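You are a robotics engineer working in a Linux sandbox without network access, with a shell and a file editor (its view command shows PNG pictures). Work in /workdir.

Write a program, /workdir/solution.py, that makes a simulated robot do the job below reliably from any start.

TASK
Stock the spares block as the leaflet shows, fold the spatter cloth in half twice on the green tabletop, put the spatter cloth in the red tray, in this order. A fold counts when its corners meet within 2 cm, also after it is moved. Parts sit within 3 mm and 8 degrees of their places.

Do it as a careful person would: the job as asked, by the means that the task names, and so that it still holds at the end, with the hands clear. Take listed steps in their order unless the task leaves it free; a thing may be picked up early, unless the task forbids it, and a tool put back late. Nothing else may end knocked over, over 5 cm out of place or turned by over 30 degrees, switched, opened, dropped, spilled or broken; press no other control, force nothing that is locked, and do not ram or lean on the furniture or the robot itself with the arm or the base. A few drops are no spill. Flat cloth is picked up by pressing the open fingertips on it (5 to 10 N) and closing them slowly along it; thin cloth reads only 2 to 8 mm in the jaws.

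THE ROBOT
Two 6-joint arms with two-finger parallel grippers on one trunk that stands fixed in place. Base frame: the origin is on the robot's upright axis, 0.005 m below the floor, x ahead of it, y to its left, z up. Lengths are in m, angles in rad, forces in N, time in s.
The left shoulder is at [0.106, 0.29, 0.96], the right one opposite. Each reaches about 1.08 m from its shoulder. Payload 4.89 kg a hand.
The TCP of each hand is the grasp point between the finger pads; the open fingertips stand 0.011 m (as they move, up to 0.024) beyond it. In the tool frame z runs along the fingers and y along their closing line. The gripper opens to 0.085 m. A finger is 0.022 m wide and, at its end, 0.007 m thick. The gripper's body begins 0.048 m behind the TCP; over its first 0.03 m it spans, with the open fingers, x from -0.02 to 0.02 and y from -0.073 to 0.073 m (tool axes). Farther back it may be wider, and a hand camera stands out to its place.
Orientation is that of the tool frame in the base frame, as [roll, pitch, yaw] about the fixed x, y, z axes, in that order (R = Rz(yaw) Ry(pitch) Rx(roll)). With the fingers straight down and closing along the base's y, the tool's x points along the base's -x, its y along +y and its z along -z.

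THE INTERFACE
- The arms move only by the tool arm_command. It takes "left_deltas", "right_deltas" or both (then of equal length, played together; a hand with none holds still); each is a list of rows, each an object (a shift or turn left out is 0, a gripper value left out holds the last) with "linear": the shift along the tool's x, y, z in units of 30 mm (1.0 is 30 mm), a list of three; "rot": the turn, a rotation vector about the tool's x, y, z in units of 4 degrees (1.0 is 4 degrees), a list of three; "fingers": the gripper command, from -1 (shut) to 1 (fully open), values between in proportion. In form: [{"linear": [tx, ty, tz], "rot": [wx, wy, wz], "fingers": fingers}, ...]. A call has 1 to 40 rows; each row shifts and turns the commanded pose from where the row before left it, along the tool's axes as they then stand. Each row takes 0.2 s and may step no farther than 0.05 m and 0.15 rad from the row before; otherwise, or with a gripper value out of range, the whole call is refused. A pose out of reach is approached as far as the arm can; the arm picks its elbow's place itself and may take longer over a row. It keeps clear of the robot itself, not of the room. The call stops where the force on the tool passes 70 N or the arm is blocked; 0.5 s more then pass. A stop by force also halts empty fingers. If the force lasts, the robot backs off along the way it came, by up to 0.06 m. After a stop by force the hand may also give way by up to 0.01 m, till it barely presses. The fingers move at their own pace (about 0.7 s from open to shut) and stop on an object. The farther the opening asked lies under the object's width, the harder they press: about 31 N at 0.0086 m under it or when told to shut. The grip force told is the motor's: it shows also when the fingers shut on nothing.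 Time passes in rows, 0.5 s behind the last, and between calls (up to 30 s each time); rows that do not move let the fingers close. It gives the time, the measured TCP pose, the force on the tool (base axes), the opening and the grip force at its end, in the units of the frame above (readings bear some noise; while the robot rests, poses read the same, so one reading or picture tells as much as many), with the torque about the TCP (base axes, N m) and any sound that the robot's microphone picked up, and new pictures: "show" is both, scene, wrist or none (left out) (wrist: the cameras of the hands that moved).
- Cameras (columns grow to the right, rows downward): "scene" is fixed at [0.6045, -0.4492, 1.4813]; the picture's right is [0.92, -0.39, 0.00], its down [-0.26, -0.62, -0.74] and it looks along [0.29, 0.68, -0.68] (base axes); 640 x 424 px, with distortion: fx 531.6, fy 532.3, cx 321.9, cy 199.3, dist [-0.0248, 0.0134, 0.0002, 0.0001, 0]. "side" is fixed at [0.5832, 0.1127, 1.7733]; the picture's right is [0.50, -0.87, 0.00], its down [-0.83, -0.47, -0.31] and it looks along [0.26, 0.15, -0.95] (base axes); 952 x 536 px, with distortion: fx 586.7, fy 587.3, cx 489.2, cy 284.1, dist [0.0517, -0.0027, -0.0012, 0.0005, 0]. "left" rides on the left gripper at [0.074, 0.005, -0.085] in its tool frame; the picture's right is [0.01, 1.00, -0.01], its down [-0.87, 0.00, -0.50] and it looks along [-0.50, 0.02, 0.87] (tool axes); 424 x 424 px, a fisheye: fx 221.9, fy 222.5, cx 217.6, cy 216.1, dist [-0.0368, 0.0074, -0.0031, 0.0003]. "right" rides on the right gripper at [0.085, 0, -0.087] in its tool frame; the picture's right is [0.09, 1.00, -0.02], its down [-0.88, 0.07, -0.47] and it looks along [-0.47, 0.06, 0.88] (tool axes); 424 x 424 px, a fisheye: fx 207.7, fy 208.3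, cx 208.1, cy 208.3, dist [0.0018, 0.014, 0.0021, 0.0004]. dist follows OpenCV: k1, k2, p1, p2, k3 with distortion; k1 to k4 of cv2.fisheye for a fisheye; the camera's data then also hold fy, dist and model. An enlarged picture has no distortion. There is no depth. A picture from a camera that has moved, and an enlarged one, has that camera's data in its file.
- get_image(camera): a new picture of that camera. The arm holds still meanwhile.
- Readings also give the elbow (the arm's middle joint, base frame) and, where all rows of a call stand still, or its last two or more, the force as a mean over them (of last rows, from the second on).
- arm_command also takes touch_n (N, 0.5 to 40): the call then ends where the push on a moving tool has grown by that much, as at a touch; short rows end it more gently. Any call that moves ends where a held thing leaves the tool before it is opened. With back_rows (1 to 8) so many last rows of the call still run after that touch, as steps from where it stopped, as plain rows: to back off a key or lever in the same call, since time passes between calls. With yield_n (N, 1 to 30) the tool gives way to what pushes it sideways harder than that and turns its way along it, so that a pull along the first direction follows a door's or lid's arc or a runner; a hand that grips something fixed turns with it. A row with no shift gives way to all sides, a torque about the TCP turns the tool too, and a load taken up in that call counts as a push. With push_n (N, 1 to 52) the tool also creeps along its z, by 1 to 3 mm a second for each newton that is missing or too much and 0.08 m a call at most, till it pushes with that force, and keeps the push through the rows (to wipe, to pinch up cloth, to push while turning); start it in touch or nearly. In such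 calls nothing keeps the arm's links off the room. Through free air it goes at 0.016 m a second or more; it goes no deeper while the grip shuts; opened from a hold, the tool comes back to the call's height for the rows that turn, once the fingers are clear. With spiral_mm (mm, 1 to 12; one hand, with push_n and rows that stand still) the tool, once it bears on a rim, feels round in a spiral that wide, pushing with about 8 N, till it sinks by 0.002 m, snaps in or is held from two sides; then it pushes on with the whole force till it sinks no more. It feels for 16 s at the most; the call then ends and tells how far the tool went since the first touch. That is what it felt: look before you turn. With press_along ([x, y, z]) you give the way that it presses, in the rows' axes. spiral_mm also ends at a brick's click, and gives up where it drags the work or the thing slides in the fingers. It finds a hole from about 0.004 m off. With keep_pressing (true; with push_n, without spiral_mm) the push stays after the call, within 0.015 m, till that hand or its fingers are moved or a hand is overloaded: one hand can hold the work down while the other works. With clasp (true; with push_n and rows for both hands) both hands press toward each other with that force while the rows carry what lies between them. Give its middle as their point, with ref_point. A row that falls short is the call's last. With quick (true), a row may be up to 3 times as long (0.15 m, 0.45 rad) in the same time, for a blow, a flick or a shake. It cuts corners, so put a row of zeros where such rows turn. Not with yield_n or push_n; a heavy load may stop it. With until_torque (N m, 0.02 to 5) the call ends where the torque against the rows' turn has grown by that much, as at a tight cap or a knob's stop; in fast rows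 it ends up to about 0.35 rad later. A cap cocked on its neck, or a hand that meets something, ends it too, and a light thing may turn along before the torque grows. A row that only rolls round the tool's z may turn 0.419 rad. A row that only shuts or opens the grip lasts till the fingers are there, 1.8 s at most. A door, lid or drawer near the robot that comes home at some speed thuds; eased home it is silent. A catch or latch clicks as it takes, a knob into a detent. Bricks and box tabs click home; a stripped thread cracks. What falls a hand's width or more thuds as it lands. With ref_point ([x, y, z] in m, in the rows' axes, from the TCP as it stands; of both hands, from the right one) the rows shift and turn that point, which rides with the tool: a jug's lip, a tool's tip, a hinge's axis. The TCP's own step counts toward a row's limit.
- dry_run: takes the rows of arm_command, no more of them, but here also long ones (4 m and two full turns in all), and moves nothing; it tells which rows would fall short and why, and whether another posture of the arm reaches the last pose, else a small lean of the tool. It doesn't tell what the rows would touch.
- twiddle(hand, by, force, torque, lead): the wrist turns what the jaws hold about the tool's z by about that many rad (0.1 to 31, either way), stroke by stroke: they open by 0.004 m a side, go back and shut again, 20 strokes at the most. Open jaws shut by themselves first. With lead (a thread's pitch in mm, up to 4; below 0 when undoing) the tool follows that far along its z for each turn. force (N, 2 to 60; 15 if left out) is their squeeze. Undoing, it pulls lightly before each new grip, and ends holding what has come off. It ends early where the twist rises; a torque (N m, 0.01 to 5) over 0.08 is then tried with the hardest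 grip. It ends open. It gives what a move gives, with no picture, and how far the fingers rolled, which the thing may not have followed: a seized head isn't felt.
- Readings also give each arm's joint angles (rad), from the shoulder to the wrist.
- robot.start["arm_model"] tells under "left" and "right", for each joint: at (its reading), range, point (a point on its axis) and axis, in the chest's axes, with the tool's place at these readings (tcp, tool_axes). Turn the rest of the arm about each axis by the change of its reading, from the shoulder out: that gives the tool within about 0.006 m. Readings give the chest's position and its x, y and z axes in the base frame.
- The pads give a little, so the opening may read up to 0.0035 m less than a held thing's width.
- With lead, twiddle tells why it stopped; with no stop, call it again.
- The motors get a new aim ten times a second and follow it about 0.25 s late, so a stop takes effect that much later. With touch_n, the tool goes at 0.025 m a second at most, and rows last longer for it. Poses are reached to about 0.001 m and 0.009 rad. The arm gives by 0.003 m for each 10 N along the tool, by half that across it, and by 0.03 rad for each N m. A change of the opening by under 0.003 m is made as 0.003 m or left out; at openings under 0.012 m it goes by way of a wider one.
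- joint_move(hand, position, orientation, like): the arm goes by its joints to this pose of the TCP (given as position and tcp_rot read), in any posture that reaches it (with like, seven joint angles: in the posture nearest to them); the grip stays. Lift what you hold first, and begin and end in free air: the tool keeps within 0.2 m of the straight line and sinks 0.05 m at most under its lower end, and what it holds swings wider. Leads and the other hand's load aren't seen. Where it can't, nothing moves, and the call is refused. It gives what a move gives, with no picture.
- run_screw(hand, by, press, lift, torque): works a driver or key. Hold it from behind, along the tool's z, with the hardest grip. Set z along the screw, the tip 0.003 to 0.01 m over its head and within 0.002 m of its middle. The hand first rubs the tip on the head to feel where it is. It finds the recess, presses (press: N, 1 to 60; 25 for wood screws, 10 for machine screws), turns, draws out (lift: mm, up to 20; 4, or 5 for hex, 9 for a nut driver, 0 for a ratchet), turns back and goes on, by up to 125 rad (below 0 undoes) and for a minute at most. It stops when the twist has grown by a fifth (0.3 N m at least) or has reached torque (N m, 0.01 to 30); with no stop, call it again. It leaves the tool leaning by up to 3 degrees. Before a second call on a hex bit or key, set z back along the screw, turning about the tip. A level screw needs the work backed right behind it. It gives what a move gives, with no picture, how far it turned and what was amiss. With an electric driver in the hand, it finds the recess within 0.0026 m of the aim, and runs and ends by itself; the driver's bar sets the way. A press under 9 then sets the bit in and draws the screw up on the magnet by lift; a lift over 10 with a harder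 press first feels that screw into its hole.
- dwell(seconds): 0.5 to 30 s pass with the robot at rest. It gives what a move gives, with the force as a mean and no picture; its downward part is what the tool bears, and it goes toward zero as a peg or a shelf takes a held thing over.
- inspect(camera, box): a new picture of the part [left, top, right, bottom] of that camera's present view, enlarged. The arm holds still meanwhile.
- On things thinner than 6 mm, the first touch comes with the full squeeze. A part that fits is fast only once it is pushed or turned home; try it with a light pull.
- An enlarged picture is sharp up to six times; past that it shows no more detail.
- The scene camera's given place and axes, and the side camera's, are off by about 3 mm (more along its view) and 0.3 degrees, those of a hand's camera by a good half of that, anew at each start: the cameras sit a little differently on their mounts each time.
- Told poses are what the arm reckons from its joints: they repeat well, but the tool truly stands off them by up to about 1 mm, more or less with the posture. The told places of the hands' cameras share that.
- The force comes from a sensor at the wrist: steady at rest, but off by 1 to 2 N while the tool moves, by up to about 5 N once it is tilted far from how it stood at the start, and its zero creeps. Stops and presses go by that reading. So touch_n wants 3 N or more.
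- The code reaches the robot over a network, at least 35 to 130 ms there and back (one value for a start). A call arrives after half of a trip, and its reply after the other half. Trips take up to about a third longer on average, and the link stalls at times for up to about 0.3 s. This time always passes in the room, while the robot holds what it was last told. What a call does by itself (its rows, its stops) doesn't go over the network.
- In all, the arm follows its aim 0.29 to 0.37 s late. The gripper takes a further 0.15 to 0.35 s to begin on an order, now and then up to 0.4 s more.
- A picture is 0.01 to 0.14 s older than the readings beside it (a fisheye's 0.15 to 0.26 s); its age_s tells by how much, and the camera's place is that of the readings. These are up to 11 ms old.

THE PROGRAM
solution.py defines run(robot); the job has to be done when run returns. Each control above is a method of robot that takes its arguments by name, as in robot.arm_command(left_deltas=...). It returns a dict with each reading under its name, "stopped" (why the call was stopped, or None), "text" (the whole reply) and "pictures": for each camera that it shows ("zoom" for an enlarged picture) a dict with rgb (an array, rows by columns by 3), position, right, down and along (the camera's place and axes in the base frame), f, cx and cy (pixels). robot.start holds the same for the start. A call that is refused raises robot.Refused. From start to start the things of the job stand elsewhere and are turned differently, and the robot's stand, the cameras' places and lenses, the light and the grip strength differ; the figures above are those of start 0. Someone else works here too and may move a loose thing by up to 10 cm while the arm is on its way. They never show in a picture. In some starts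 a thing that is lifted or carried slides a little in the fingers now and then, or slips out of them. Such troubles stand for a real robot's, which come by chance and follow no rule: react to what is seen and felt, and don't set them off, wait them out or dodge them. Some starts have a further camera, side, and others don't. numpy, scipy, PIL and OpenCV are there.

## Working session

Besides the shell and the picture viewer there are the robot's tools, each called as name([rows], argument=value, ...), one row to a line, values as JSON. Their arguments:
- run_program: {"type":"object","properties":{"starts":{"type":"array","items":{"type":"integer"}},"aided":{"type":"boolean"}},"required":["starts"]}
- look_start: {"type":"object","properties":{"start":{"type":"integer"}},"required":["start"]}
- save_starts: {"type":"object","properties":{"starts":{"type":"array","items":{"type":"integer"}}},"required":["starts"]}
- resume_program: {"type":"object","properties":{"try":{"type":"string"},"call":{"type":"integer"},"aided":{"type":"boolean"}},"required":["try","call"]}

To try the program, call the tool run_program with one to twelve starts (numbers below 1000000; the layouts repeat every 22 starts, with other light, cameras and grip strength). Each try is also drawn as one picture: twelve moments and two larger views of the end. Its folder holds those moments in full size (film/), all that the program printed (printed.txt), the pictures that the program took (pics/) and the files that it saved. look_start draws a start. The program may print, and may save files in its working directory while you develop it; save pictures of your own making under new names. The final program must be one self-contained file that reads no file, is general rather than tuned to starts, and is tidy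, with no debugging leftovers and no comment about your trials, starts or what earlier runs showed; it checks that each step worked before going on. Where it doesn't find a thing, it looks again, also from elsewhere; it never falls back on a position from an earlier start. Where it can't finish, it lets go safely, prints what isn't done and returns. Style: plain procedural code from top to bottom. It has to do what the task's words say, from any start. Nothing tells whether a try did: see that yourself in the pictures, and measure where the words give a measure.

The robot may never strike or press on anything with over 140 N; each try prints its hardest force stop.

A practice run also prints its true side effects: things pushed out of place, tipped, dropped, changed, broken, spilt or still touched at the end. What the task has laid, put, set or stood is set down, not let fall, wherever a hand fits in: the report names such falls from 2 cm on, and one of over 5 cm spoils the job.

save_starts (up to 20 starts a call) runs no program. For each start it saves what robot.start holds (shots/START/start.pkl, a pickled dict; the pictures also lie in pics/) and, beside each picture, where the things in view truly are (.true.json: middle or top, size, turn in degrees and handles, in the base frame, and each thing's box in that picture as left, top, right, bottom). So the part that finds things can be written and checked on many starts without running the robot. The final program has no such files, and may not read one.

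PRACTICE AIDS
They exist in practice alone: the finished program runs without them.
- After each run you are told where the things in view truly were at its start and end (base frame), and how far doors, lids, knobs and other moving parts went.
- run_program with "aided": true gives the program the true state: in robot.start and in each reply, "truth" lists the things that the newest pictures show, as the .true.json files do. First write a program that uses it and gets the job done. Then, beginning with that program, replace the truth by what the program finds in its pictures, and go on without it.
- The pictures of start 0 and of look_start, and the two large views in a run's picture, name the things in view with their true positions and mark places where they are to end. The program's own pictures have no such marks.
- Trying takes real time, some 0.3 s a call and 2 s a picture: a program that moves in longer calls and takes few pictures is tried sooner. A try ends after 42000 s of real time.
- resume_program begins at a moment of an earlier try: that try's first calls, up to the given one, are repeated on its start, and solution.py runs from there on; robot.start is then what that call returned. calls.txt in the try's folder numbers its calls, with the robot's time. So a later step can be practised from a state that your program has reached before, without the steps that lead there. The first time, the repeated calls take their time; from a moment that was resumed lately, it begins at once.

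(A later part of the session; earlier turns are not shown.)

run_program(starts=[183,184], aided=true)

```text
start 183: the program ran to its end; ended at 566 s after 267 calls; force stops 0; side effects: none; picture: runs/079_start183/film.png
truly, at the start (base frame, m): spares block middle [0.723, 0.508, 0.772], turned -87.0 degrees; gas nozzle middle [0.632, 0.472, 0.774], turned 72.0 degrees; contact tip middle [0.682, 0.379, 0.754], turned 106.0 degrees; gas nozzle middle [0.634, 0.42, 0.774], turned 39.0 degrees; contact tip middle [0.65, 0.33, 0.754], turned 110.0 degrees; gas nozzle middle [0.868, 0.608, 0.774], turned 110.0 degrees; contact tip middle [0.78, 0.4, 0.754], turned 86.0 degrees; gas nozzle middle [0.638, 0.276, 0.774], turned 141.0 degrees; contact tip middle [0.772, 0.326, 0.754], turned 87.0 degrees; spatter cloth middle [0.869, 0.171, 0.75], its own corners [[0.733, 0.322, 0.749], [0.711, 0.044, 0.75], [1.004, 0.037, 0.749], [1.02, 0.281, 0.749]], 97% lying open; green tabletop top [0.981, -0.21, 0.748], turned -87.0 degrees; red tray top [0.925, 0.445, 0.752], turned -89.0 degrees; blue work t-shirt middle [0.799, -0.25, 0.771], its own corners (two of the hem, then the upper outer ends) [[0.863, -0.048, 0.749], [0.794, -0.192, 0.749], [0.916, -0.277, 0.76], [0.868, -0.12, 0.764]], the middle of its top edge [0.823, -0.411, 0.789], 23% lying open
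truly, at the end (base frame, m): spares block middle [0.723, 0.508, 0.772], turned -87.0 degrees; gas nozzle middle [0.741, 0.573, 0.799], turned 71.0 degrees; contact tip middle [0.701, 0.528, 0.783], turned 122.0 degrees; gas nozzle middle [0.744, 0.53, 0.799], turned 113.0 degrees; contact tip middle [0.705, 0.443, 0.783], turned 133.0 degrees; gas nozzle middle [0.745, 0.487, 0.799], turned 125.0 degrees; contact tip middle [0.699, 0.571, 0.783], turned 164.0 degrees; gas nozzle middle [0.747, 0.445, 0.799], turned -143.0 degrees; contact tip middle [0.703, 0.486, 0.783], turned 89.0 degrees; spatter cloth middle [0.909, 0.449, 0.757], its own corners [[0.853, 0.52, 0.759], [0.853, 0.516, 0.76], [0.853, 0.506, 0.762], [0.858, 0.515, 0.753]], 25% lying open; green tabletop top [0.981, -0.21, 0.748], turned -87.0 degrees; red tray top [0.925, 0.445, 0.752], turned -89.0 degrees

start 184: the program ran to its end; ended at 562 s after 259 calls; force stops 0; side effects: none; picture: runs/079_start184/film.png
truly, at the start (base frame, m): spares block middle [0.845, 0.504, 0.758], turned -82.0 degrees; gas nozzle middle [0.745, 0.622, 0.761], turned -8.0 degrees; contact tip middle [0.782, 0.377, 0.741], turned 59.0 degrees; gas nozzle middle [0.772, 0.454, 0.761], turned 175.0 degrees; contact tip middle [0.777, 0.31, 0.741], turned 82.0 degrees; gas nozzle middle [0.722, 0.286, 0.761], turned -32.0 degrees; contact tip middle [0.865, 0.361, 0.741], turned 82.0 degrees; gas nozzle middle [0.828, 0.613, 0.761], turned -80.0 degrees; contact tip middle [0.839, 0.307, 0.741], turned 85.0 degrees; spatter cloth middle [0.947, 0.153, 0.737], its own corners [[0.805, 0.298, 0.736], [0.794, 0.019, 0.737], [1.088, 0.024, 0.736], [1.093, 0.269, 0.736]], 98% lying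 open; green tabletop top [1.048, -0.236, 0.735], turned -90.0 degrees; red tray top [1.021, 0.456, 0.739], turned -89.0 degrees; short steel tube middle [0.676, 0.719, 0.795], turned -73.0 degrees
truly, at the end (base frame, m): spares block middle [0.845, 0.504, 0.758], turned -82.0 degrees; gas nozzle middle [0.857, 0.568, 0.784], turned -23.0 degrees; contact tip middle [0.827, 0.482, 0.769], turned 74.0 degrees; gas nozzle middle [0.868, 0.487, 0.784], turned -126.0 degrees; contact tip middle [0.821, 0.522, 0.769], turned 120.0 degrees; gas nozzle middle [0.863, 0.527, 0.784], turned 67.0 degrees; contact tip middle [0.833, 0.441, 0.769], turned 120.0 degrees; gas nozzle middle [0.873, 0.446, 0.784], turned -154.0 degrees; contact tip middle [0.816, 0.563, 0.769], turned 180.0 degrees; spatter cloth middle [1.01, 0.447, 0.743], its own corners [[0.952, 0.384, 0.742], [0.948, 0.387, 0.742], [0.946, 0.393, 0.744], [0.953, 0.383, 0.74]], 26% lying open; green tabletop top [1.048, -0.236, 0.735], turned -90.0 degrees; red tray top [1.021, 0.456, 0.739], turned -89.0 degrees
```

```bash
cd /workdir && for d in runs/079_*; do echo == $d; grep -E "STOP|False|None|SHORT|LOST" $d/log.txt | cut -c1-150 | head -14; done
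```

```text
== runs/079_start183
48 86 look_at_part (left,gL[863, 604, 757]s0.50) -> False 
48 86 seat_part (left,gL[863, 604, 757]s0.50,2) -> False 
  SHORT 196 3 (0,0.3040,0)
== runs/079_start184
  SHORT 244 3 (0.0500,0.2698,0.2000)
```

```bash
cd /workdir && ls && ls src && wc -l src/* && cat fin mk
```

```text
f2
fin
last
mk
pics
runs
shots
show
solution.py
src
start0
sum
tmp
a_base.py
c_plan.py
d_see.py
dev.py
dev2.py
e_survey.py
f_parts.py
g_cloth.py
h_run.py
x1.py
x10.py
x11.py
x12.py
x13.py
x14.py
x15.py
x16.py
x17.py
x18.py
x19.py
x2.py
x20.py
x21.py
x22.py
x23.py
x24.py
x3.py
x4.py
x5.py
x6.py
x7.py
x8.py
x9.py
xc.py
xf.py
xp.py
xq.py
xs.py
   282 src/a_base.py
   305 src/c_plan.py
   490 src/d_see.py
    93 src/dev.py
    37 src/dev2.py
   199 src/e_survey.py
   139 src/f_parts.py
   386 src/g_cloth.py
    24 src/h_run.py
    41 src/x1.py
    34 src/x10.py
   147 src/x11.py
    33 src/x12.py
    11 src/x13.py
    31 src/x14.py
    35 src/x15.py
    13 src/x16.py
    12 src/x17.py
     5 src/x18.py
    16 src/x19.py
    33 src/x2.py
    17 src/x20.py
    10 src/x21.py
    16 src/x22.py
     6 src/x23.py
    12 src/x24.py
    35 src/x3.py
    31 src/x4.py
    39 src/x5.py
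    35 src/x6.py
    29 src/x7.py
    41 src/x8.py
    35 src/x9.py
     6 src/xc.py
     5 src/xf.py
     8 src/xp.py
    39 src/xq.py
     5 src/xs.py
  2735 total
#!/bin/bash
cd /workdir; cat src/a_base.py src/c_plan.py src/d_see.py src/e_survey.py src/f_parts.py src/g_cloth.py src/h_run.py > solution.py && python -c "import solution" && wc solution.py
#!/bin/bash
cd /workdir; cat src/a_base.py src/c_plan.py src/d_see.py src/e_survey.py src/f_parts.py $(ls src/[gh]_*.py 2>/dev/null) src/dev.py $(for x in "$@"; do echo src/$x.py; done) > solution.py && python -c "import solution"
```

```bash
cd /workdir && cat src/a_base.py src/c_plan.py
```

```text
import math

import cv2
import numpy as np
from scipy import ndimage
from scipy.optimize import least_squares
from scipy.spatial.transform import Rotation

UP = np.array([0.0, 0.0, 1.0])
HANDS = ("left", "right")
FULL_OPENING = 0.085
TRUNK_FRONT, TRUNK_TOP = 0.155, 0.8
USUAL_TABLE_HEIGHT = 0.75

# What the program knows at the moment: the robot, its last readings and what it has seen.
S = {}


# ---------------------------------------------------------------- geometry

def unit(v):
    v = np.asarray(v, float)
    return v / max(np.linalg.norm(v), 1e-12)


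def cross(a, b):
    return np.array([a[1] * b[2] - a[2] * b[1], a[2] * b[0] - a[0] * b[2], a[0] * b[1] - a[1] * b[0]])


def heading(angle):
    return np.array([math.cos(angle), math.sin(angle), 0.0])


def bearing(direction):
    return math.atan2(direction[1], direction[0])


def at_height(point, z):
    return np.array([point[0], point[1], z])


def turn(axis, angle):
    return Rotation.from_rotvec(unit(axis) * angle).as_matrix()


def tool_frame(along, closing):
    """Orientation with the fingers along one direction and closing along another."""
    z = unit(along)
    y = unit(closing - z * (closing @ z))
    return np.column_stack([cross(y, z), y, z])


# ---------------------------------------------------------------- the arms

def read_arm(start, hand):
    """Link lengths of an arm, from the model that the robot gives."""
    model = start["arm_model"][hand]
    point, axis = np.array(model["point"]), np.array(model["axis"])
    side = axis[1]
    flat = point - np.outer(point @ side, side)
    tcp = np.array(model["tcp"])
    return {"shoulder": np.array(start["chest position"]) + point[0],
            "upper": np.linalg.norm(flat[3] - flat[1]),
            "fore": np.linalg.norm(flat[4] - flat[3]),
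            "offset": (point[5] - point[0]) @ side,
            "wrist": abs((point[6] - point[5]) @ axis[5]),
            "tool": abs((tcp - point[5]) @ axis[6]),
            "bend": model["range"][4],
            "roll": model["range"][6][1]}


def wrist_axes(hand, p, z):
    """The wrist's middle, the normal of the arm's plane and the axis of the fifth joint."""
    arm = S["arm"][hand]
    middle = p - arm["tool"] * z
    d = middle - arm["shoulder"]
    azimuth = math.atan2(d[1], d[0]) - math.asin(arm["offset"] / max(math.hypot(d[0], d[1]), 0.15))
    side = heading(azimuth + math.pi / 2)
    return middle, side, unit(cross(z, side))


def posture(hand, p, R):
    """How much reach is to spare at a pose, the last joint's angle and the places of the wrist joints."""
    arm = S["arm"][hand]
    middle, side, fifth = wrist_axes(hand, p, R[:, 2])
    second = middle - arm["wrist"] * fifth
    first = second - arm["offset"] * side
    spare = arm["upper"] + arm["fore"] - np.linalg.norm(first - arm["shoulder"])
    roll = math.atan2(fifth @ R[:, 1], -fifth @ R[:, 0])
    return spare, roll, (middle, second, first)


def rolled(hand, p, z, roll):
    """The orientation with the fingers along z and the last joint at the given angle."""
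    fifth = wrist_axes(hand, p, z)[2]
    x = -fifth * math.cos(roll) - cross(z, fifth) * math.sin(roll)
    return np.column_stack([x, cross(z, x), z])


def reaches(hand, p, R, margin=0.012):
    """Whether the arm takes a pose inside its joints' ranges, clear of the trunk and of the wrist's singular posture."""
    arm = S["arm"][hand]
    spare, roll, (middle, second, first) = posture(hand, p, R)
    side = (second - first) / arm["offset"]
    if not margin < spare < 0.6 or abs(roll) > arm["roll"] - 0.08 or abs(side @ R[:, 2]) > 0.85:
        return False
    if min(math.hypot(max(x - TRUNK_FRONT, 0), max(z - TRUNK_TOP, 0)) for x, _, z in (middle, second, first)) < 0.073:
        return False
    span = np.linalg.norm(first - arm["shoulder"])
    bend = (math.acos((first - arm["shoulder"])[2] / span)
            + math.acos((arm["fore"] ** 2 + span ** 2 - arm["upper"] ** 2) / (2 * arm["fore"] * span))
            + math.atan2(R[:, 2] @ cross(side, UP), -R[2, 2]))
    return arm["bend"][0] + 0.1 < bend < arm["bend"][1] - 0.1


def note(reply):
    """Keep the readings of a reply."""
    for hand in HANDS:
        if hand + "_position" in reply:
            S["pose"][hand] = (np.array(reply[hand + "_position"], float),
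                               Rotation.from_euler("xyz", reply[hand + "_tcp_rot"]).as_matrix())
            S["width"][hand] = reply[hand + "_width"]
            S["grip"][hand] = reply[hand + "_gripper_force"]
    return reply


def between(hand, a, b, count):
    """Poses from a to b; the last joint turns the way that stays inside its range."""
    (p0, R0), (p1, R1) = a, b
    r0, r1 = posture(hand, p0, R0)[1], posture(hand, p1, R1)[1]
    poses = []
    for t in np.arange(1, count + 1) / count:
        p = p0 + t * (p1 - p0)
        poses.append((p, rolled(hand, p, unit((1 - t) * R0[:, 2] + t * R1[:, 2]), r0 + t * (r1 - r0))))
    return poses


def angle_between(R0, R1):
    return math.acos(np.clip((np.trace(R0.T @ R1) - 1) / 2, -1, 1))


def rows_needed(hand, a, b, step, swing):
    count = max(1, math.ceil(np.linalg.norm(b[0] - a[0]) / step),
                math.ceil(abs(posture(hand, *a)[1] - posture(hand, *b)[1])))
    while count < 200:
        poses = [a] + between(hand, a, b, count)
        fastest = max(angle_between(u[1], v[1]) for u, v in zip(poses, poses[1:]))
        if fastest <= swing:
            break
        count = math.ceil(count * fastest / swing)
    return count


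def rows_through(pose, poses, openings):
    rows = []
    for (p0, R0), (p1, R1) in zip([pose] + poses, poses):
        rows.append({"linear": (R0.T @ (p1 - p0) / 0.03).tolist(),
                     "rot": (Rotation.from_matrix(R0.T @ R1).as_rotvec() / math.radians(4)).tolist()})
    for row, opening in zip(rows, openings):
        row["fingers"] = float(np.clip(2 * opening / FULL_OPENING - 1, -1, 1))
    return rows


def send(paths, openings=(), **options):
    """One call through the poses of each hand. The robot's aim is tracked, or read where it has strayed."""
    deltas = {hand + "_deltas": rows_through(S["aim"][hand], poses, openings) for hand, poses in paths.items()}
    reply = note(S["robot"].arm_command(**deltas, **options))
    for hand, poses in paths.items():
        (p, R), (q, Q) = poses[-1], S["pose"][hand]
        if reply["stopped"] or np.linalg.norm(p - q) > 0.0015:
            p = q
        S["aim"][hand] = (p, Q if angle_between(R, Q) > 0.015 else R)
    return reply


def move_together(routes, step=0.04, swing=0.13, opening=None, **options):
    """Lead each hand through its waypoints, in step with the other; gives the last reply."""
    legs = {hand: list(zip([S["aim"][hand]] + route, route)) for hand, route in routes.items()}
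    paths = {hand: [] for hand in routes}
    for ends in zip(*legs.values()):
        count = max(rows_needed(hand, a, b, step, swing) for hand, (a, b) in zip(legs, ends))
        for hand, (a, b) in zip(legs, ends):
            paths[hand] += between(hand, a, b, count)
    for first in range(0, max(len(poses) for poses in paths.values()), 40):
        reply = send({hand: poses[first:first + 40] for hand, poses in paths.items()},
                     [] if opening is None else [opening], **options)
        if reply["stopped"]:
            break
    return reply


def move(hand, route, **options):
    return move_together({hand: route}, **options)


def arrived(hand, pose, within=0.004):
    p, R = S["pose"][hand]
    return np.linalg.norm(p - pose[0]) < within and angle_between(R, pose[1]) < 0.06


def go(hand, route, **options):
    """Move through free air; whether the hand got there."""
    return not move(hand, route, **options)["stopped"] and arrived(hand, route[-1], 0.008)


def set_fingers(hand, opening):
    send({hand: [S["aim"][hand]]}, [opening])
    return S["width"][hand]


def begin(robot):
    S.clear()
    S.update(robot=robot, pose={}, width={}, grip={}, mount={}, green={}, loose=[], seated={}, scale=1.0,
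             top=USUAL_TABLE_HEIGHT, block=None, cloth=None, taken=None, setbacks=0,
             arm={hand: read_arm(robot.start, hand) for hand in HANDS})
    note(robot.start)
    S["aim"] = dict(S["pose"])
    S["cameras"] = {name: remounted(picture, name) for name, picture in robot.start["pictures"].items()}


# ---------------------------------------------------------------- the cameras

def camera_axes(picture):
    return np.column_stack([picture["right"], picture["down"], picture["along"]])


def project(picture, points):
    """Pixels of points of the base frame."""
    c = (np.asarray(points, float) - picture["position"]) @ camera_axes(picture)
    depth = np.maximum(c[..., 2], 1e-3)
    x, y = c[..., 0] / depth, c[..., 1] / depth
    k = picture.get("dist")
    if picture.get("model") == "fisheye":
        r = np.maximum(np.hypot(x, y), 1e-9)
        a = np.arctan(r)
        gain = a * (1 + k[0] * a ** 2 + k[1] * a ** 4 + k[2] * a ** 6 + k[3] * a ** 8) / r
        x, y = x * gain, y * gain
    elif k is not None:
        rr = np.minimum(x * x + y * y, 2.0)
        gain = 1 + k[0] * rr + k[1] * rr ** 2 + k[4] * rr ** 3
        x, y = (x * gain + 2 * k[2] * x * y + k[3] * (rr + 2 * x * x),
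                y * gain + k[2] * (rr + 2 * y * y) + 2 * k[3] * x * y)
    return np.stack([picture["f"] * x + picture["cx"], picture.get("fy", picture["f"]) * y + picture["cy"]], -1)


def remounted(picture, camera):
    """A picture with its camera's name, the pose of the hand that bears it, and the correction of its mount."""
    shift, twist = S["mount"].get(camera, (np.zeros(3), np.zeros(3)))
    axes = camera_axes(picture)
    right, down, along = (axes @ Rotation.from_rotvec(twist).as_matrix()).T
    return dict(picture, position=picture["position"] + axes @ shift, right=right, down=down, along=along,
                camera=camera, hands={hand: (S["pose"][hand], S["width"][hand]) for hand in HANDS})


def look(camera):
    return remounted(S["robot"].get_image(camera=camera)["pictures"][camera], camera)


def present_view(camera):
    """The data of a camera as it stands now."""
    if camera not in S["cameras"]:
        S["cameras"][camera] = look(camera)
    picture = S["cameras"][camera]
    if camera not in HANDS:
        return picture
    (p0, R0), (p, R) = picture["hands"][camera][0], S["pose"][camera]
    return dict(picture, position=p + R @ R0.T @ (picture["position"] - p0),
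                **{key: R @ R0.T @ picture[key] for key in ("right", "down", "along")})


def zoom(camera, point, radius):
    """An enlarged picture of what lies within the radius of a point."""
    view = present_view(camera)
    ray = unit(point - view["position"])
    a = unit(cross(ray, view["down"]))
    b = cross(ray, a)
    pixels = project(view, [point + radius * d for d in (a, -a, b, -b)])
    height, width = view["rgb"].shape[:2]
    low = np.clip(pixels.min(0), 0, [width - 20, height - 20])
    high = np.clip(pixels.max(0), low + 20, [width, height])
    box = [int(round(v)) for v in (*low, *high)]
    return remounted(S["robot"].inspect(camera=camera, box=box)["pictures"]["zoom"], camera)


# ---------------------------------------------------------------- planning a grip

# The parts from the foot up: the outline as (height, radius), the radius that they rest on when lying,
# the height at which they are gripped from the side and the lowest that the fingers reach when gripped end on.
NOZZLE = {"name": "gas nozzle", "waist": 0.022, "lowest": 0.024, "rest": 0.0088, "sunk": 0.0, "opening": 0.032,
          "outline": np.array([(0, 0.0088), (0.038, 0.0088), (0.051, 0.0072)])}
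TIP = {"name": "contact tip", "waist": 0.02, "lowest": 0.016, "rest": 0.0059, "sunk": 0.0117, "opening": 0.026,
       "outline": np.array([(0, 0.0039), (0.012, 0.0039), (0.0121, 0.0068), (0.0275, 0.0068), (0.0276, 0.003),
                            (0.038, 0.003), (0.0443, 0.002)])}
KINDS = (NOZZLE, TIP)
# The block's proportions. All of these are multiplied by the scale that is measured on the block.
BLOCK_LENGTH, BLOCK_WIDTH, BLOCK_HEIGHT, PEG_TOP, PITCH = 0.166, 0.073, 0.0231, 0.0461, 0.0414
PEG_RADIUS, HOLE_RADIUS, NOZZLE_MOUTH = 0.00365, 0.0042, 0.0058
TRAY_RIM, TRAY_FLOOR = 0.038, 0.004
LEAST_SUPPORT, GOOD_SUPPORT = 0.4, 0.48


def fingertip(opening):
    """How far the fingertips stand beyond the TCP."""
    return float(np.interp(opening, [0.015, 0.03, 0.045, 0.06, 0.085], [0.0241, 0.0235, 0.0217, 0.019, 0.011]))


def tip_pose(point, R, opening):
    """The pose with the middle between the fingertips over a point and their lowest edge at its height."""
    return point - fingertip(opening) * R[:, 2] + (0.011 * abs(R[2, 0]) + (opening / 2 + 0.007) * abs(R[2, 1])) * UP, R


def lean(direction, angle):
    """The direction of fingers that point down and, by the angle, the given way."""
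    return unit(at_height(direction, 0)) * math.sin(angle) - UP * math.cos(angle)


def hand_boxes(opening):
    """One half of the hand as boxes in the tool frame, from the fingertip to the camera: low and high corners."""
    gap, end = opening / 2, fingertip(opening)
    boxes = np.array([(-0.011, 0.011, gap, gap + 0.009, end - 0.012, end),
                      (-0.011, 0.011, gap, gap + 0.012, end - 0.025, end - 0.012),
                      (-0.011, 0.011, gap, gap + 0.016, end - 0.037, end - 0.025),
                      (-0.014, 0.014, gap, gap + 0.024, end - 0.044, end - 0.037),
                      (-0.0195, 0.0195, gap, gap + 0.036, end - 0.056, end - 0.044),
                      (-0.0195, 0.0195, 0.008, 0.062, -0.048, end - 0.056),
                      (-0.02, 0.02, -0.07, 0.07, -0.075, -0.048),
                      (-0.042, 0.042, -0.05, 0.05, -0.2, -0.075),
                      (-0.062, 0.0, -0.04, 0.04, -0.135, -0.085),
                      (0.04, 0.11, -0.03, 0.03, -0.12, -0.07)])
    return boxes[:, 0::2], boxes[:, 1::2]


def hand_points(opening):
    """Points on the hand behind its pads, in the tool frame."""
    low, high = (corner[3:] for corner in hand_boxes(opening))
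    return np.array([(x, y, z) for a, b in zip(low, high) for x in (a[0], b[0]) for y in (-b[1], b[1])
                     for z in np.linspace(a[2], b[2], 3)])


def along_part(part, height):
    return part["foot"] + part["axis"] * height * S["scale"]


def standing(part):
    return part["axis"][2] > 0.999


def propped(part):
    """Whether a part leans on something, neither upright nor flat."""
    return abs(part["axis"][2]) > 0.05 and not standing(part)


def on_table(depth, side, height=0.0):
    """The point so far behind the table's front edge, at a place along it."""
    return S["inward"] * (S["front"] + depth) + S["leftward"] * side + UP * (S["top"] + height)


def depth_behind_edge(points):
    return points @ S["inward"] - S["front"]


def on_block(u, v, height):
    """Points given along the block, across it toward the pegs, and above the table."""
    x, y, yaw = S["block"]
    offsets = np.multiply.outer(u, heading(yaw)) + np.multiply.outer(v, heading(yaw + math.pi / 2)) + height * UP
    return np.array([x, y, S["top"]]) + S["scale"] * offsets


def seats(kind, height=BLOCK_HEIGHT):
    """The four places of a kind of part."""
    return on_block((np.arange(4) - 1.5) * PITCH, np.full(4, PITCH / 2 if kind is NOZZLE else -PITCH / 2), height)


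def seated_part(kind, index):
    return {"kind": kind, "foot": seats(kind, BLOCK_HEIGHT - kind["sunk"])[index], "axis": UP}


def obstacles(near, without=None):
    """Balls (x, y, z, radius) that fill the known things round a point."""
    balls = []
    for part in S["loose"] + list(S["seated"].values()):
        if part is not without:
            heights, radii = part["kind"]["outline"].T
            balls += [(*along_part(part, h), np.interp(h, heights, radii) * S["scale"])
                      for h in np.linspace(0.004, heights[-1] - 0.004, 7)]
    u, v = np.meshgrid(np.linspace(-0.5, 0.5, 24) * BLOCK_LENGTH, np.linspace(-0.5, 0.5, 11) * BLOCK_WIDTH)
    balls += [(*p, 0.0) for p in on_block(u.ravel(), v.ravel(), BLOCK_HEIGHT)]
    balls += [(*p, PEG_RADIUS) for drop in (0.003, 0.011, 0.019) for p in seats(NOZZLE, PEG_TOP - drop)]
    corners = S["tray"]
    for a, b in zip(corners, np.roll(corners, 1, 0)):
        balls += [(*at_height(p, S["top"] + TRAY_RIM), 0.003) for p in np.linspace(a, b, 28)]
    balls = np.array(balls)
    return balls[np.linalg.norm(balls[:, :2] - near[:2], axis=1) < 0.16]


def clearance(pose, opening, balls):
    """The least distance of the hand from the balls."""
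    q = (balls[:, :3] - pose[0]) @ pose[1]
    q[:, 1] = np.abs(q[:, 1])
    low, high = hand_boxes(opening)
    beyond = np.maximum(low - q[:, None], q[:, None] - high)
    distance = np.linalg.norm(np.maximum(beyond, 0), axis=2) + np.minimum(beyond.max(2), 0)
    return (distance.min(1) - balls[:, 3]).min(initial=0.05)


def room_cost(hand, pose, opening):
    """Infinite where the hand or the wrist would meet the table or what adjoins it; grows beyond the table's ends."""
    p, R = pose
    body = np.vstack([p + hand_points(opening) @ R.T, posture(hand, p, R)[2]])
    radius = np.append(np.zeros(len(body) - 3), [0.065] * 3)
    height, sideways = body[:, 2] - radius - S["top"], body @ S["leftward"]
    outside = np.maximum(sideways - S["ends"][1], S["ends"][0] - sideways) + radius
    over_table = body @ S["inward"] + radius > S["front"] - 0.011
    if np.any((over_table & (height < 0.003)) | ((outside > -0.03) & (height < 0.02))):
        return math.inf
    return 20 * np.max(outside - 0.05, where=height < 0.29, initial=0.0)


def pose_cost(hand, pose, opening, balls):
    """How awkward a pose is: near to things, leaning, wound up, or out over the table's ends."""
    p, R = pose
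    if not (reaches(hand, p, R) and reaches(hand, p + 0.09 * UP, R, 0.004)):
        return math.inf
    gap = clearance(pose, opening, balls)
    return (3 * math.exp(-gap / 0.002) + 0.5 * math.exp(-gap / 0.008) + 1.5 * (1 + R[2, 2])
            + 0.06 * abs(posture(hand, p, R)[1]) + room_cost(hand, pose, opening))


def lengthwise(part, closing):
    return abs(part["axis"] @ closing) > 0.7


def end_on(part, R):
    return standing(part) or R[:, 2] @ part["axis"] < -0.8


def opening_for(part, closing):
    kind = part["kind"]
    return kind["outline"][-1, 0] * S["scale"] + 0.012 if lengthwise(part, closing) else kind["opening"]


def grip_pose(part, closing, tilt):
    """The pose that has a part between the ends of the pads, leaning about the closing line."""
    kind, axis = part["kind"], part["axis"]
    up = UP if standing(part) else tool_frame(axis, UP)[:, 1]
    R = tool_frame(turn(closing, tilt) @ -up, closing)
    length, underside = kind["outline"][-1, 0], part["foot"] @ up - kind["rest"] * S["scale"]
    end = fingertip(length if lengthwise(part, closing) else 0)
    corners = np.array([R @ [x, 0, end] for x in (-0.011, 0.011)])
    p = along_part(part, length / 2 if lengthwise(part, closing) else kind["waist"]) - (end - 0.007) * R[:, 2]
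    if end_on(part, R):
        p += axis * ((along_part(part, kind["lowest"]) - p) @ axis - (corners @ axis).min())
    else:
        p += 0.007 * (R[:, 0] @ up) * R[:, 0]
    return (p if standing(part) else p + up * (underside + 0.002 - ((p + corners) @ up).min())), R


def in_hand(part, pose):
    """A part's foot and axis in the tool frame."""
    return (part["foot"] - pose[0]) @ pose[1], part["axis"] @ pose[1]


def standing_pose(held, foot, closing):
    """The pose that stands a held part upright with its foot at a point."""
    R = tool_frame(UP, closing) @ tool_frame(held[1], np.array([0.0, 1.0, 0.0])).T
    return foot - R @ held[0], R


def laying_pose(part, pose, laid):
    """The pose that lays a part, gripped where it lay, in another place."""
    swing = tool_frame(laid["axis"], UP) @ tool_frame(part["axis"], UP).T
    return laid["foot"] + swing @ (pose[0] - part["foot"]), swing @ pose[1]


def level_directions(count, first=0.0):
    return [heading(first + angle) for angle in np.arange(count) * 2 * math.pi / count]


def cheapest(options):
    return min((option for option in options if option[0] < math.inf), key=lambda option: option[0], default=None)


def grips(hand, part, tilts):
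    """The possible grips (cost, closing line, tilt) of a part, best first."""
    balls = obstacles(part["foot"], part)
    lines = level_directions(24 if standing(part) else 2 if propped(part) else 4, bearing(part["axis"]) + math.pi / 2)
    options = [(pose_cost(hand, grip_pose(part, closing, tilt), opening_for(part, closing), balls)
                + 1.5 * lengthwise(part, closing), closing, tilt)
               for closing in lines for tilt in sorted({*tilts, *(-t for t in tilts)})]
    return sorted((option for option in options if option[0] < math.inf), key=lambda option: option[0])


def best_seating(hand, kind, held, seat):
    """The cost and the closing line of the best way to stand a held part on its seat, or None."""
    balls = obstacles(seat)
    balls = balls[(np.linalg.norm(balls[:, :2] - seat[:2], axis=1) > 0.005) & (balls[:, 2] > seat[2] + 0.001)]
    return cheapest((pose_cost(hand, standing_pose(held, seat, closing), kind["opening"] - 0.005, balls), closing)
                    for closing in level_directions(24))


def seating_grip(hand, part, seat):
    """The best grip (cost, closing line, tilt) from which a part can be stood on its seat, or None."""
    options, seatings = [], {}
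    for cost, closing, tilt in grips(hand, part, (0, 0.2, 0.4, 0.6, 0.75) if standing(part) else (1.2, 1.33, 1.45)):
        pose = grip_pose(part, closing, tilt)
        held = in_hand(part, pose)
        if standing(part) or (end_on(part, pose[1]) and pose[1][:, 2] @ S["inward"] > 0.6 and not propped(part)):
            if tilt not in seatings:
                seatings[tilt] = best_seating(hand, part["kind"], held, seat)
            if seatings[tilt]:
                options.append((cost + seatings[tilt][0] + (4 if standing(part) else 12) * (1 + held[1][2]), closing, tilt))
    return cheapest(options)


def lying_part(kind, waist, axis, level, shift=0.0):
    centre = at_height(waist, level + kind["rest"] * S["scale"])
    return {"kind": kind, "foot": centre + axis * (shift - kind["waist"]) * S["scale"], "axis": axis}


def free_places(part, seat, depths=(0.06, 0.03)):
    """Free spots by the table's front edge as (cost, point), best first."""
    places, level = [], seat @ S["leftward"]
    for side in np.arange(max(level - 0.3, S["ends"][0] + 0.05), min(level + 0.3, S["ends"][1] - 0.05), 0.025):
        for depth in depths:
            point = on_table(depth, side)
            balls = obstacles(point, part)
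            room = min(0.05, (np.linalg.norm(balls[:, :2] - point[:2], axis=1) - balls[:, 3]).min(initial=1),
                       -depth_in(S["cloth"], point))
            if room > 0.022:
                places.append((2.6 - 40 * room - 10 * depth + abs(side - level), point))
    return sorted(places, key=lambda place: place[0])


def staging(hand, part, seat):
    """How to lay a part by the table's edge, top outward, so that it can be gripped end on; failing that, nearer.

    Gives (cost, closing line, tilt, the part as laid) or None.
    """
    firsts, unturned = grips(hand, part, (0, 0.25, 0.5, 0.7))[:6], heading(bearing(part["axis"]))
    everything, options, nearer = S["loose"], [], []
    S["loose"] = [other for other in everything if other is not part]
    for place_cost, point in free_places(part, seat):
        if options and place_cost > cheapest(options)[0] - 1.9:
            break
        balls = obstacles(point)
        for axis in [turn(UP, swing) @ -S["inward"] for swing in (0, 0.3, -0.3)] + [unturned]:
            laid = lying_part(part["kind"], point, axis, S["top"])
            way = cheapest((place_cost + cost + pose_cost(hand, laying_pose(part, grip_pose(part, closing, tilt), laid),
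                                                          opening_for(part, closing), balls), closing, tilt, laid)
                           for cost, closing, tilt in firsts)
            if way and axis is unturned:
                nearer.append((way[0] + 10 * np.linalg.norm((point - S["arm"][hand]["shoulder"])[:2]), *way[1:]))
            elif way and (second := seating_grip(hand, laid, seat)):
                askew = [grip_pose(lying_part(part["kind"], point, swing @ axis, S["top"]), swing @ second[1], second[2])
                         for swing in (turn(UP, 0.05), turn(UP, -0.05))]
                narrow = any(pose_cost(hand, pose, part["kind"]["opening"], balls) == math.inf for pose in askew)
                options.append((way[0] + second[0] + narrow, *way[1:]))
    S["loose"] = everything
    return cheapest(options) or cheapest(nearer)


def next_part(hand, kind):
    """Of the loose parts that are easy to grip, the one nearest to the pegs, where room will get scarce."""
    def urgency(part):
        cost = min([grip[0] for grip in grips(hand, part, (0, 0.3, 0.6))], default=1e6)
        return max(cost, 2.5) + np.linalg.norm(seats(NOZZLE) - part["foot"], axis=1).min()
    return min((part for part in S["loose"] if part["kind"] is kind), key=urgency, default=None)


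def drawn_in(hand, p, R):
    """A pose, brought toward the shoulder by what it lacks in reach."""
    lack = max(0.008 - posture(hand, p, R)[0], 0)
    return p - 1.2 * lack * unit(at_height(p - S["arm"][hand]["shoulder"], 0)), R


def route_to(hand, pose, height=0.095):
    """Waypoints up, across and down to a pose, with all of the hand at least so high on the way across."""
    start = S["aim"][hand]
    if np.linalg.norm((pose[0] - start[0])[:2]) < 0.008 and angle_between(start[1], pose[1]) < 0.3:
        return [(at_height(pose[0], max(pose[0][2], start[0][2] - 0.01)), pose[1]), pose]
    body = np.vstack([hand_points(0.03), [0, 0, fingertip(0) + 0.02]])
    level = S["top"] + height - min((body @ R[2]).min() for _, R in [start] + between(hand, start, pose, 12))
    return [drawn_in(hand, at_height(p, max(p[2], level)), R) for p, R in (start, pose)] + [pose]


def raised(pose, height):
    return pose[0] + height * UP, pose[1]
```

```bash
cd /workdir && cat src/e_survey.py src/f_parts.py src/h_run.py
```

```text
# ---------------------------------------------------------------- looking the work over

def require(condition, trouble):
    if not condition:
        raise RuntimeError(trouble)


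def nearest_hand(point):
    return min(HANDS, key=lambda hand: np.linalg.norm(point - S["arm"][hand]["shoulder"]))


def view_pose(hand, point, distance, roll=0.0):
    """Fingers toward a point from a distance, leaning no more than the reach asks."""
    outward = point - S["arm"][hand]["shoulder"]
    for tilt in np.arange(0, 1.0, 0.05):
        z = lean(outward, tilt)
        pose = point - distance * z, rolled(hand, point - distance * z, z, roll)
        if reaches(hand, *pose):
            break
    return pose


def rest_pose(hand, azimuth=0.0):
    p = at_height(S["arm"][hand]["shoulder"] + 0.4 * heading(azimuth), S["top"] + 0.38)
    return p, tool_frame(-UP, heading(azimuth + math.pi / 2))


def go_high(poses):
    """Bring hands up and then across to poses high above the table; a hand without a pose goes to rest."""
    routes = {}
    for hand in HANDS:
        (p, R), goal = S["aim"][hand], poses.get(hand, rest_pose(hand))
        if not arrived(hand, goal, 0.03):
            z = max(p[2], goal[0][2])
            while z > p[2] and not reaches(hand, at_height(p, z), R):
                z -= 0.02
            routes[hand] = [(at_height(p, max(z, p[2])), R), goal]
    if routes:
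        move_together(routes)


def locate_tray(pictures):
    sightings = [find_tray(picture, np.array([0.7, 0.0]), 1.0) for picture in pictures]
    S["tray"] = max(sightings, key=lambda sighting: sighting[0])[1]
    return S["tray"] is not None


def find_workplace():
    """Find the red tray, looking round if need be, and from there the table."""
    found = locate_tray(S["cameras"].values())
    for azimuth in (0.0, 0.7, -0.7, None):
        for nearer in (0.18, 0.3) if found else ():
            middle = S["tray"].mean(0)
            hand = nearest_hand(middle)
            spot = middle - nearer * unit(at_height(middle - S["arm"][hand]["shoulder"], 0))
            go_high({hand: view_pose(hand, spot, 0.36)})
            picture = look(hand)
            S["green"] = {}
            measure_green(picture, middle)
            if find_table(picture) and depth_behind_edge(middle) > 0.05:
                return hand
        require(azimuth is not None, "the red tray on the green tabletop was not found")
        go_high({hand: rest_pose(hand, azimuth) for hand in HANDS})
        S["green"] = {}
        found = locate_tray([look(camera) for camera in S["cameras"]])


def overlook(hand, attempt=0):
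    """From high above, note where the table's edge, the tray, the cloth and the block are; whether all were seen."""
    side, roll = ((-0.04, 0.0), (-0.14, 0.6), (0.04, -0.6))[attempt % 3]
    spot = on_table(0.14, S["tray"].mean(0) @ S["leftward"] + side)
    go_high({hand: view_pose(hand, spot, 0.34, roll)})
    picture = look(hand)
    measure_green(picture, spot)
    find_table(picture)
    area, corners = find_tray(picture, S["tray"].mean(0), 0.35)
    if area > 0.02:
        S["tray"] = corners
    cloth = cloth_points(picture, spot, 0.7, 0.003)
    if cloth is not None:
        S["cloth"] = hull(cloth)
    for place in find_block(picture, spot):
        close = zoom(hand, at_height(place, S["top"] + BLOCK_HEIGHT), 0.12)
        if search_block(close, [place], 0.0 if S["mount"] else 0.06):
            check_seats(close)
            return S["cloth"] is not None
    return False


def find_work(hand):
    require(any(overlook(hand, attempt) for attempt in range(3)), "the spares block or the cloth was not found")


def missing(kind):
    return [index for index in range(4) if (kind["name"], index) not in S["seated"]]


def gather_parts(hand):
    """From the high view, search round the block till all loose parts are seen clearly or nothing is left to search."""
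    block, found = on_block(0.0, 0.0, 0.0), []
    for depth, side in ((0.14, 0.0), (0.14, -0.19), (0.36, -0.19), (0.36, 0.02), (0.14, -0.42), (0.14, 0.16)):
        centre = on_table(depth, min(block @ S["leftward"], S["ends"][1] - 0.12) + side)
        picture = zoom(hand, centre, 0.17)
        found += find_parts(picture, centre, 0.2)
        S["loose"] = []
        for part in sorted(found, key=lambda part: -part["support"]):
            waist = along_part(part, 0.022)
            if (depth_behind_edge(waist) > -0.005 and waist @ S["leftward"] < S["ends"][1] + 0.12
                    and sum(other["kind"] is part["kind"] for other in S["loose"]) < len(missing(part["kind"]))
                    and all(np.linalg.norm(cross(along_part(other, 0.022) - waist, unit(picture["position"] - waist)))
                            > 0.009 for other in S["loose"])):
                S["loose"].append(part)
        if sum(part["support"] > 0.45 for part in S["loose"]) + len(S["seated"]) == 8:
            break


def looks_bare(hand, point):
    red, blue, _, seen = top_view(zoom(hand, point, 0.045), grid(point, 0.014, 0.001))
    return np.mean(seen & (red - blue > 0.25)) < 0.03


def touch_table(hand):
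    """The table's height as the fingertips feel it at a free place."""
    block = on_block(0.0, 0.0, 0.0)
    for _, point in free_places(None, block) + free_places(None, block, (0.1, 0.14, 0.18, 0.22)):
        p, R = tip_pose(point, view_pose(hand, point, fingertip(0))[1], 0)
        if (pose_cost(hand, (p, R), 0, obstacles(point)) < 1.5 and looks_bare(hand, point)
                and go(hand, route_to(hand, raised((p, R), 0.05)), opening=0)):
            touched = move(hand, [raised((p, R), -0.014)], step=0.002, touch_n=4)["stopped"]
            error = (S["pose"][hand][0] - p)[2]
            move(hand, [raised((p, R), 0.09)])
            if touched and error < 0.006:
                return S["top"] + error
    raise RuntimeError("the tabletop could not be felt")


def solve_sightings(sightings, top, doubt):
    """The block's middle, its scale and the errors of the camera's mount that best suit sightings of the block."""
    rows = [np.diag([0, 0, 1 / doubt, 0] + [1 / 0.002] * 3 + [1 / 0.003] * 3)]
    values = [rows[0][2] * top]
    for picture, middle, scale in sightings:
        ray, axes = middle - picture["position"], camera_axes(picture)
        rows.append(np.column_stack([np.eye(3), -ray / scale, -axes, -np.cross(axes.T, ray).T]) / 0.0003)
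        values.append(picture["position"] / 0.0003)
    rows, values = np.vstack(rows), np.concatenate(values)
    solution = np.linalg.lstsq(rows, values, rcond=None)[0]
    return solution, np.abs(rows @ solution - values).max()


def sight_block(hand):
    """Sightings (picture, middle, scale) of the block from all round that agree with each other, or None."""
    sightings = []
    for distance, roll in ((0.24, -1.4), (0.13, -1.4), (0.13, 0.0), (0.13, 1.4)):
        middle = on_block(0.0, 0.0, 0.03)
        move(hand, [view_pose(hand, middle, distance, roll)])
        picture = zoom(hand, middle, 0.1)
        if not (update_block(picture, (0.006, 0.006, 0.02, 0.04), 0.5)
                or search_block(picture, find_block(picture, middle), 0.06)):
            return None
        sightings.append((picture, on_block(0.0, 0.0, 0.0), S["scale"]))
        solution, misfit = solve_sightings(sightings, S["top"], 0.03)
        if misfit > 6:
            return None
        S.update(block=(*solution[:2], S["block"][2]), top=solution[2], scale=solution[3])
    return sightings


def calibrate(hand):
    """Measure the table's height, the block's scale and how the hand's camera sits on its mount."""
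    for _ in range(3):
        sightings = sight_block(hand)
        find_work(hand)
        if sightings:
            break
    require(sightings, "the spares block could not be measured")
    S["mount"][hand] = np.split(solve_sightings(sightings, S["top"], 0.03)[0][4:], 2)
    gather_parts(hand)
    top = touch_table(hand)
    solution = solve_sightings(sightings, top, 0.0005)[0]
    S["mount"][hand] = np.split(solution[4:], 2)
    for part in S["loose"]:
        part["foot"] = part["foot"] + (top - S["top"]) * UP
    S.update(top=top, scale=solution[3])


def survey(hand, attempt):
    """Look the work over anew; gives the hand that is nearest to the block."""
    if not overlook(hand, attempt):
        find_work(hand)
    if hand != nearest_hand(on_block(0.0, 0.0, 0.0)):
        hand = nearest_hand(on_block(0.0, 0.0, 0.0))
        find_work(hand)
    if hand in S["mount"]:
        gather_parts(hand)
    else:
        calibrate(hand)
    return hand


# ---------------------------------------------------------------- stocking the block

def holding(hand):
    return S["width"][hand] > 0.005


def look_at_part(hand, part):
    """Measure a part from close by; whether it is still about where it was."""
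    middle = along_part(part, 0.024)
    picture = zoom(hand, middle, 0.045)
    best = refit_part(picture, part)
    if best["support"] < GOOD_SUPPORT:
        best = best_supported([best] + [other for other in find_parts(picture, middle, 0.06) if other["kind"] is part["kind"]
                                        and np.linalg.norm(along_part(other, 0.024) - middle) < 0.018])
    if best["support"] < GOOD_SUPPORT and S["setbacks"]:
        best = best_supported([best, refit_propped(picture, part)])
    if best["support"] > LEAST_SUPPORT:
        part.update(best)
    return best["support"] > LEAST_SUPPORT


def take(hand, part, closing, tilt):
    """Grip a part; gives how it sits in the hand, or None."""
    pose, opening = grip_pose(part, closing, tilt), opening_for(part, closing)
    if not go(hand, route_to(hand, raised(pose, 0.036 if abs(tilt) < 1 else 0.02)), opening=opening):
        return None
    level = 0.0
    if abs(tilt) < 1:
        move(hand, [pose], step=0.005, touch_n=4)
    elif move(hand, [raised(pose, -0.005)], step=0.002, touch_n=4)["stopped"]:
        level = (S["pose"][hand][0] - pose[0])[2] + 0.002
        move(hand, [raised(pose, level - 0.001)])
    if not arrived(hand, pose, 0.007):
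        return None
    if set_fingers(hand, 0) < 0.009 * S["scale"]:
        set_fingers(hand, opening)
        return None
    S["taken"] = (S["aim"][hand], opening)
    return in_hand(part, raised(S["pose"][hand], -level))


def set_down(hand, pose, opening):
    """Lower what the hand holds to a pose, let go and lift the hand; whether it got there with the part."""
    if not (go(hand, route_to(hand, raised(pose, 0.028))) and holding(hand)):
        return False
    move(hand, [raised(pose, -0.0005)], step=0.003, touch_n=3)
    set_fingers(hand, opening)
    S["taken"] = None
    return go(hand, [raised(pose, 0.06)])


def put_back(hand):
    """Return a held part to where it was taken, and leave the fingers open."""
    if S["taken"] and holding(hand):
        set_down(hand, *S["taken"])
    require(not (S["taken"] and holding(hand)), "a part could not be put back")
    S["taken"] = None


def hover_over_seat(hand, kind, held, index):
    """Carry a part over its seat and measure the block from there; gives the pose that stands it there, or None."""
    for _ in range(3):
        seat = seats(kind)[index]
        seating = best_seating(hand, kind, held, seat)
        if not seating:
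            return None
        above = raised(standing_pose(held, seat, seating[1]), 0.044 if kind is NOZZLE else 0.032)
        if not (go(hand, route_to(hand, above)) and holding(hand)):
            return None
        if update_block(zoom(hand, seat + 0.01 * UP, 0.075), (0.002, 0.002, 0.02, 0), 0.34, seat):
            return standing_pose(held, seats(kind)[index], seating[1])
        find_work(hand)
    return None


def insert(hand, kind, pose):
    """Lower a held part onto its peg or into its hole, feeling for it if it meets the rim; whether it went on."""
    start, end, enough = (0.034, 0.0005, 0.014) if kind is NOZZLE else (0.009, -0.008, -0.005)
    if not go(hand, [raised(pose, start)]):
        return False
    for step, force in ((0.004 if kind is NOZZLE else 0.002, 3), (0.0012, 8)):
        move(hand, [raised(pose, end)], step=step, touch_n=force)
        if S["pose"][hand][0][2] < pose[0][2] + enough:
            return True
    for radius in (4, 9):
        before = S["pose"][hand][0][2]
        send({hand: [S["aim"][hand]] * 2}, push_n=8, spiral_mm=radius, press_along=(-UP @ pose[1]).tolist())
        if S["pose"][hand][0][2] < before - 0.005:
            return True
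    return False


def seat_part(hand, part, index):
    """Take one part to its seat, by way of the table's edge if it has to be gripped anew; whether it sits."""
    kind, seat = part["kind"], seats(part["kind"])[index]
    for _, closing, tilt in grips(hand, part, (0, 0.25, 0.5, 0.7))[:1]:
        plan = seating_grip(hand, part, seat) if standing(part) else staging(hand, part, seat)
        closing, tilt = plan[1:3] if plan else (closing, tilt)
        go(hand, route_to(hand, raised(grip_pose(part, closing, tilt), 0.06)), opening=opening_for(part, closing))
    for regrips in range(4):
        if not look_at_part(hand, part):
            return False
        grip = seating_grip(hand, part, seat)
        if grip and (regrips or standing(part) or grip[0] < 3):
            break
        plan = staging(hand, part, seat)
        if grip and not plan:
            break
        if not (plan and regrips < 3 and take(hand, part, *plan[1:3])
                and set_down(hand, laying_pose(part, S["aim"][hand], plan[3]), opening_for(part, plan[1]))):
            return False
        part.update(plan[3])
    held = take(hand, part, *grip[1:])
    S["loose"] = [other for other in S["loose"] if other is not part]
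    pose = held and hover_over_seat(hand, kind, held, index)
    if not (pose and insert(hand, kind, pose)):
        return False
    set_fingers(hand, S["width"][hand] + 0.009)
    S["taken"] = None
    move(hand, [(at_height(S["aim"][hand][0], pose[0][2] + 0.06), pose[1])], step=0.02)
    picture = zoom(hand, seat + 0.02 * UP, 0.08)
    update_block(picture, (0.0012, 0.0012, 0.015, 0), 0.3, seat)
    return check_seat(picture, kind, index)


def stock_block(hand):
    """The nozzles onto the pegs, then the contact tips into the holes, the farthest seat first."""
    hand, fruitless = survey(hand, 0), 0
    while kind := next((kind for kind in KINDS if missing(kind)), None):
        index = max(missing(kind), key=lambda i: np.linalg.norm(seats(kind)[i] - S["arm"][hand]["shoulder"]))
        part = next_part(hand, kind)
        worked = part is not None and seat_part(hand, part, index)
        S["setbacks"], fruitless = S["setbacks"] + (not worked), 0 if worked else fruitless + 1
        if not worked or len(S["seated"]) == 8:
            put_back(hand)
            require(S["setbacks"] < 16 and fruitless < 6, f"a {kind['name']} could not be {'seated' if part else 'found'}")
            hand = survey(hand, max(fruitless - 1, 0))


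# ---------------------------------------------------------------- the job

def let_go():
    """Set down whatever a hand still holds, and bring both hands clear of the work."""
    for hand in HANDS:
        if S["width"][hand] > 0.001 and S["grip"][hand] > 8:
            p, R = S["aim"][hand]
            move(hand, [(at_height(p, S["top"] + 0.03), R)], step=0.005, touch_n=4)
            set_fingers(hand, S["width"][hand] + 0.015)
    go_high({})


def run(robot):
    begin(robot)
    to_do = ["stock the spares block", "fold the spatter cloth twice and put it in the red tray"]
    try:
        stock_block(find_workplace())
        to_do.pop(0)
        fold_and_stow(nearest_hand(S["tray"].mean(0)))
    except (RuntimeError, robot.Refused) as trouble:
        print(f"Stopped: {trouble}. Not done: {'; '.join(to_do)}.")
    let_go()
```

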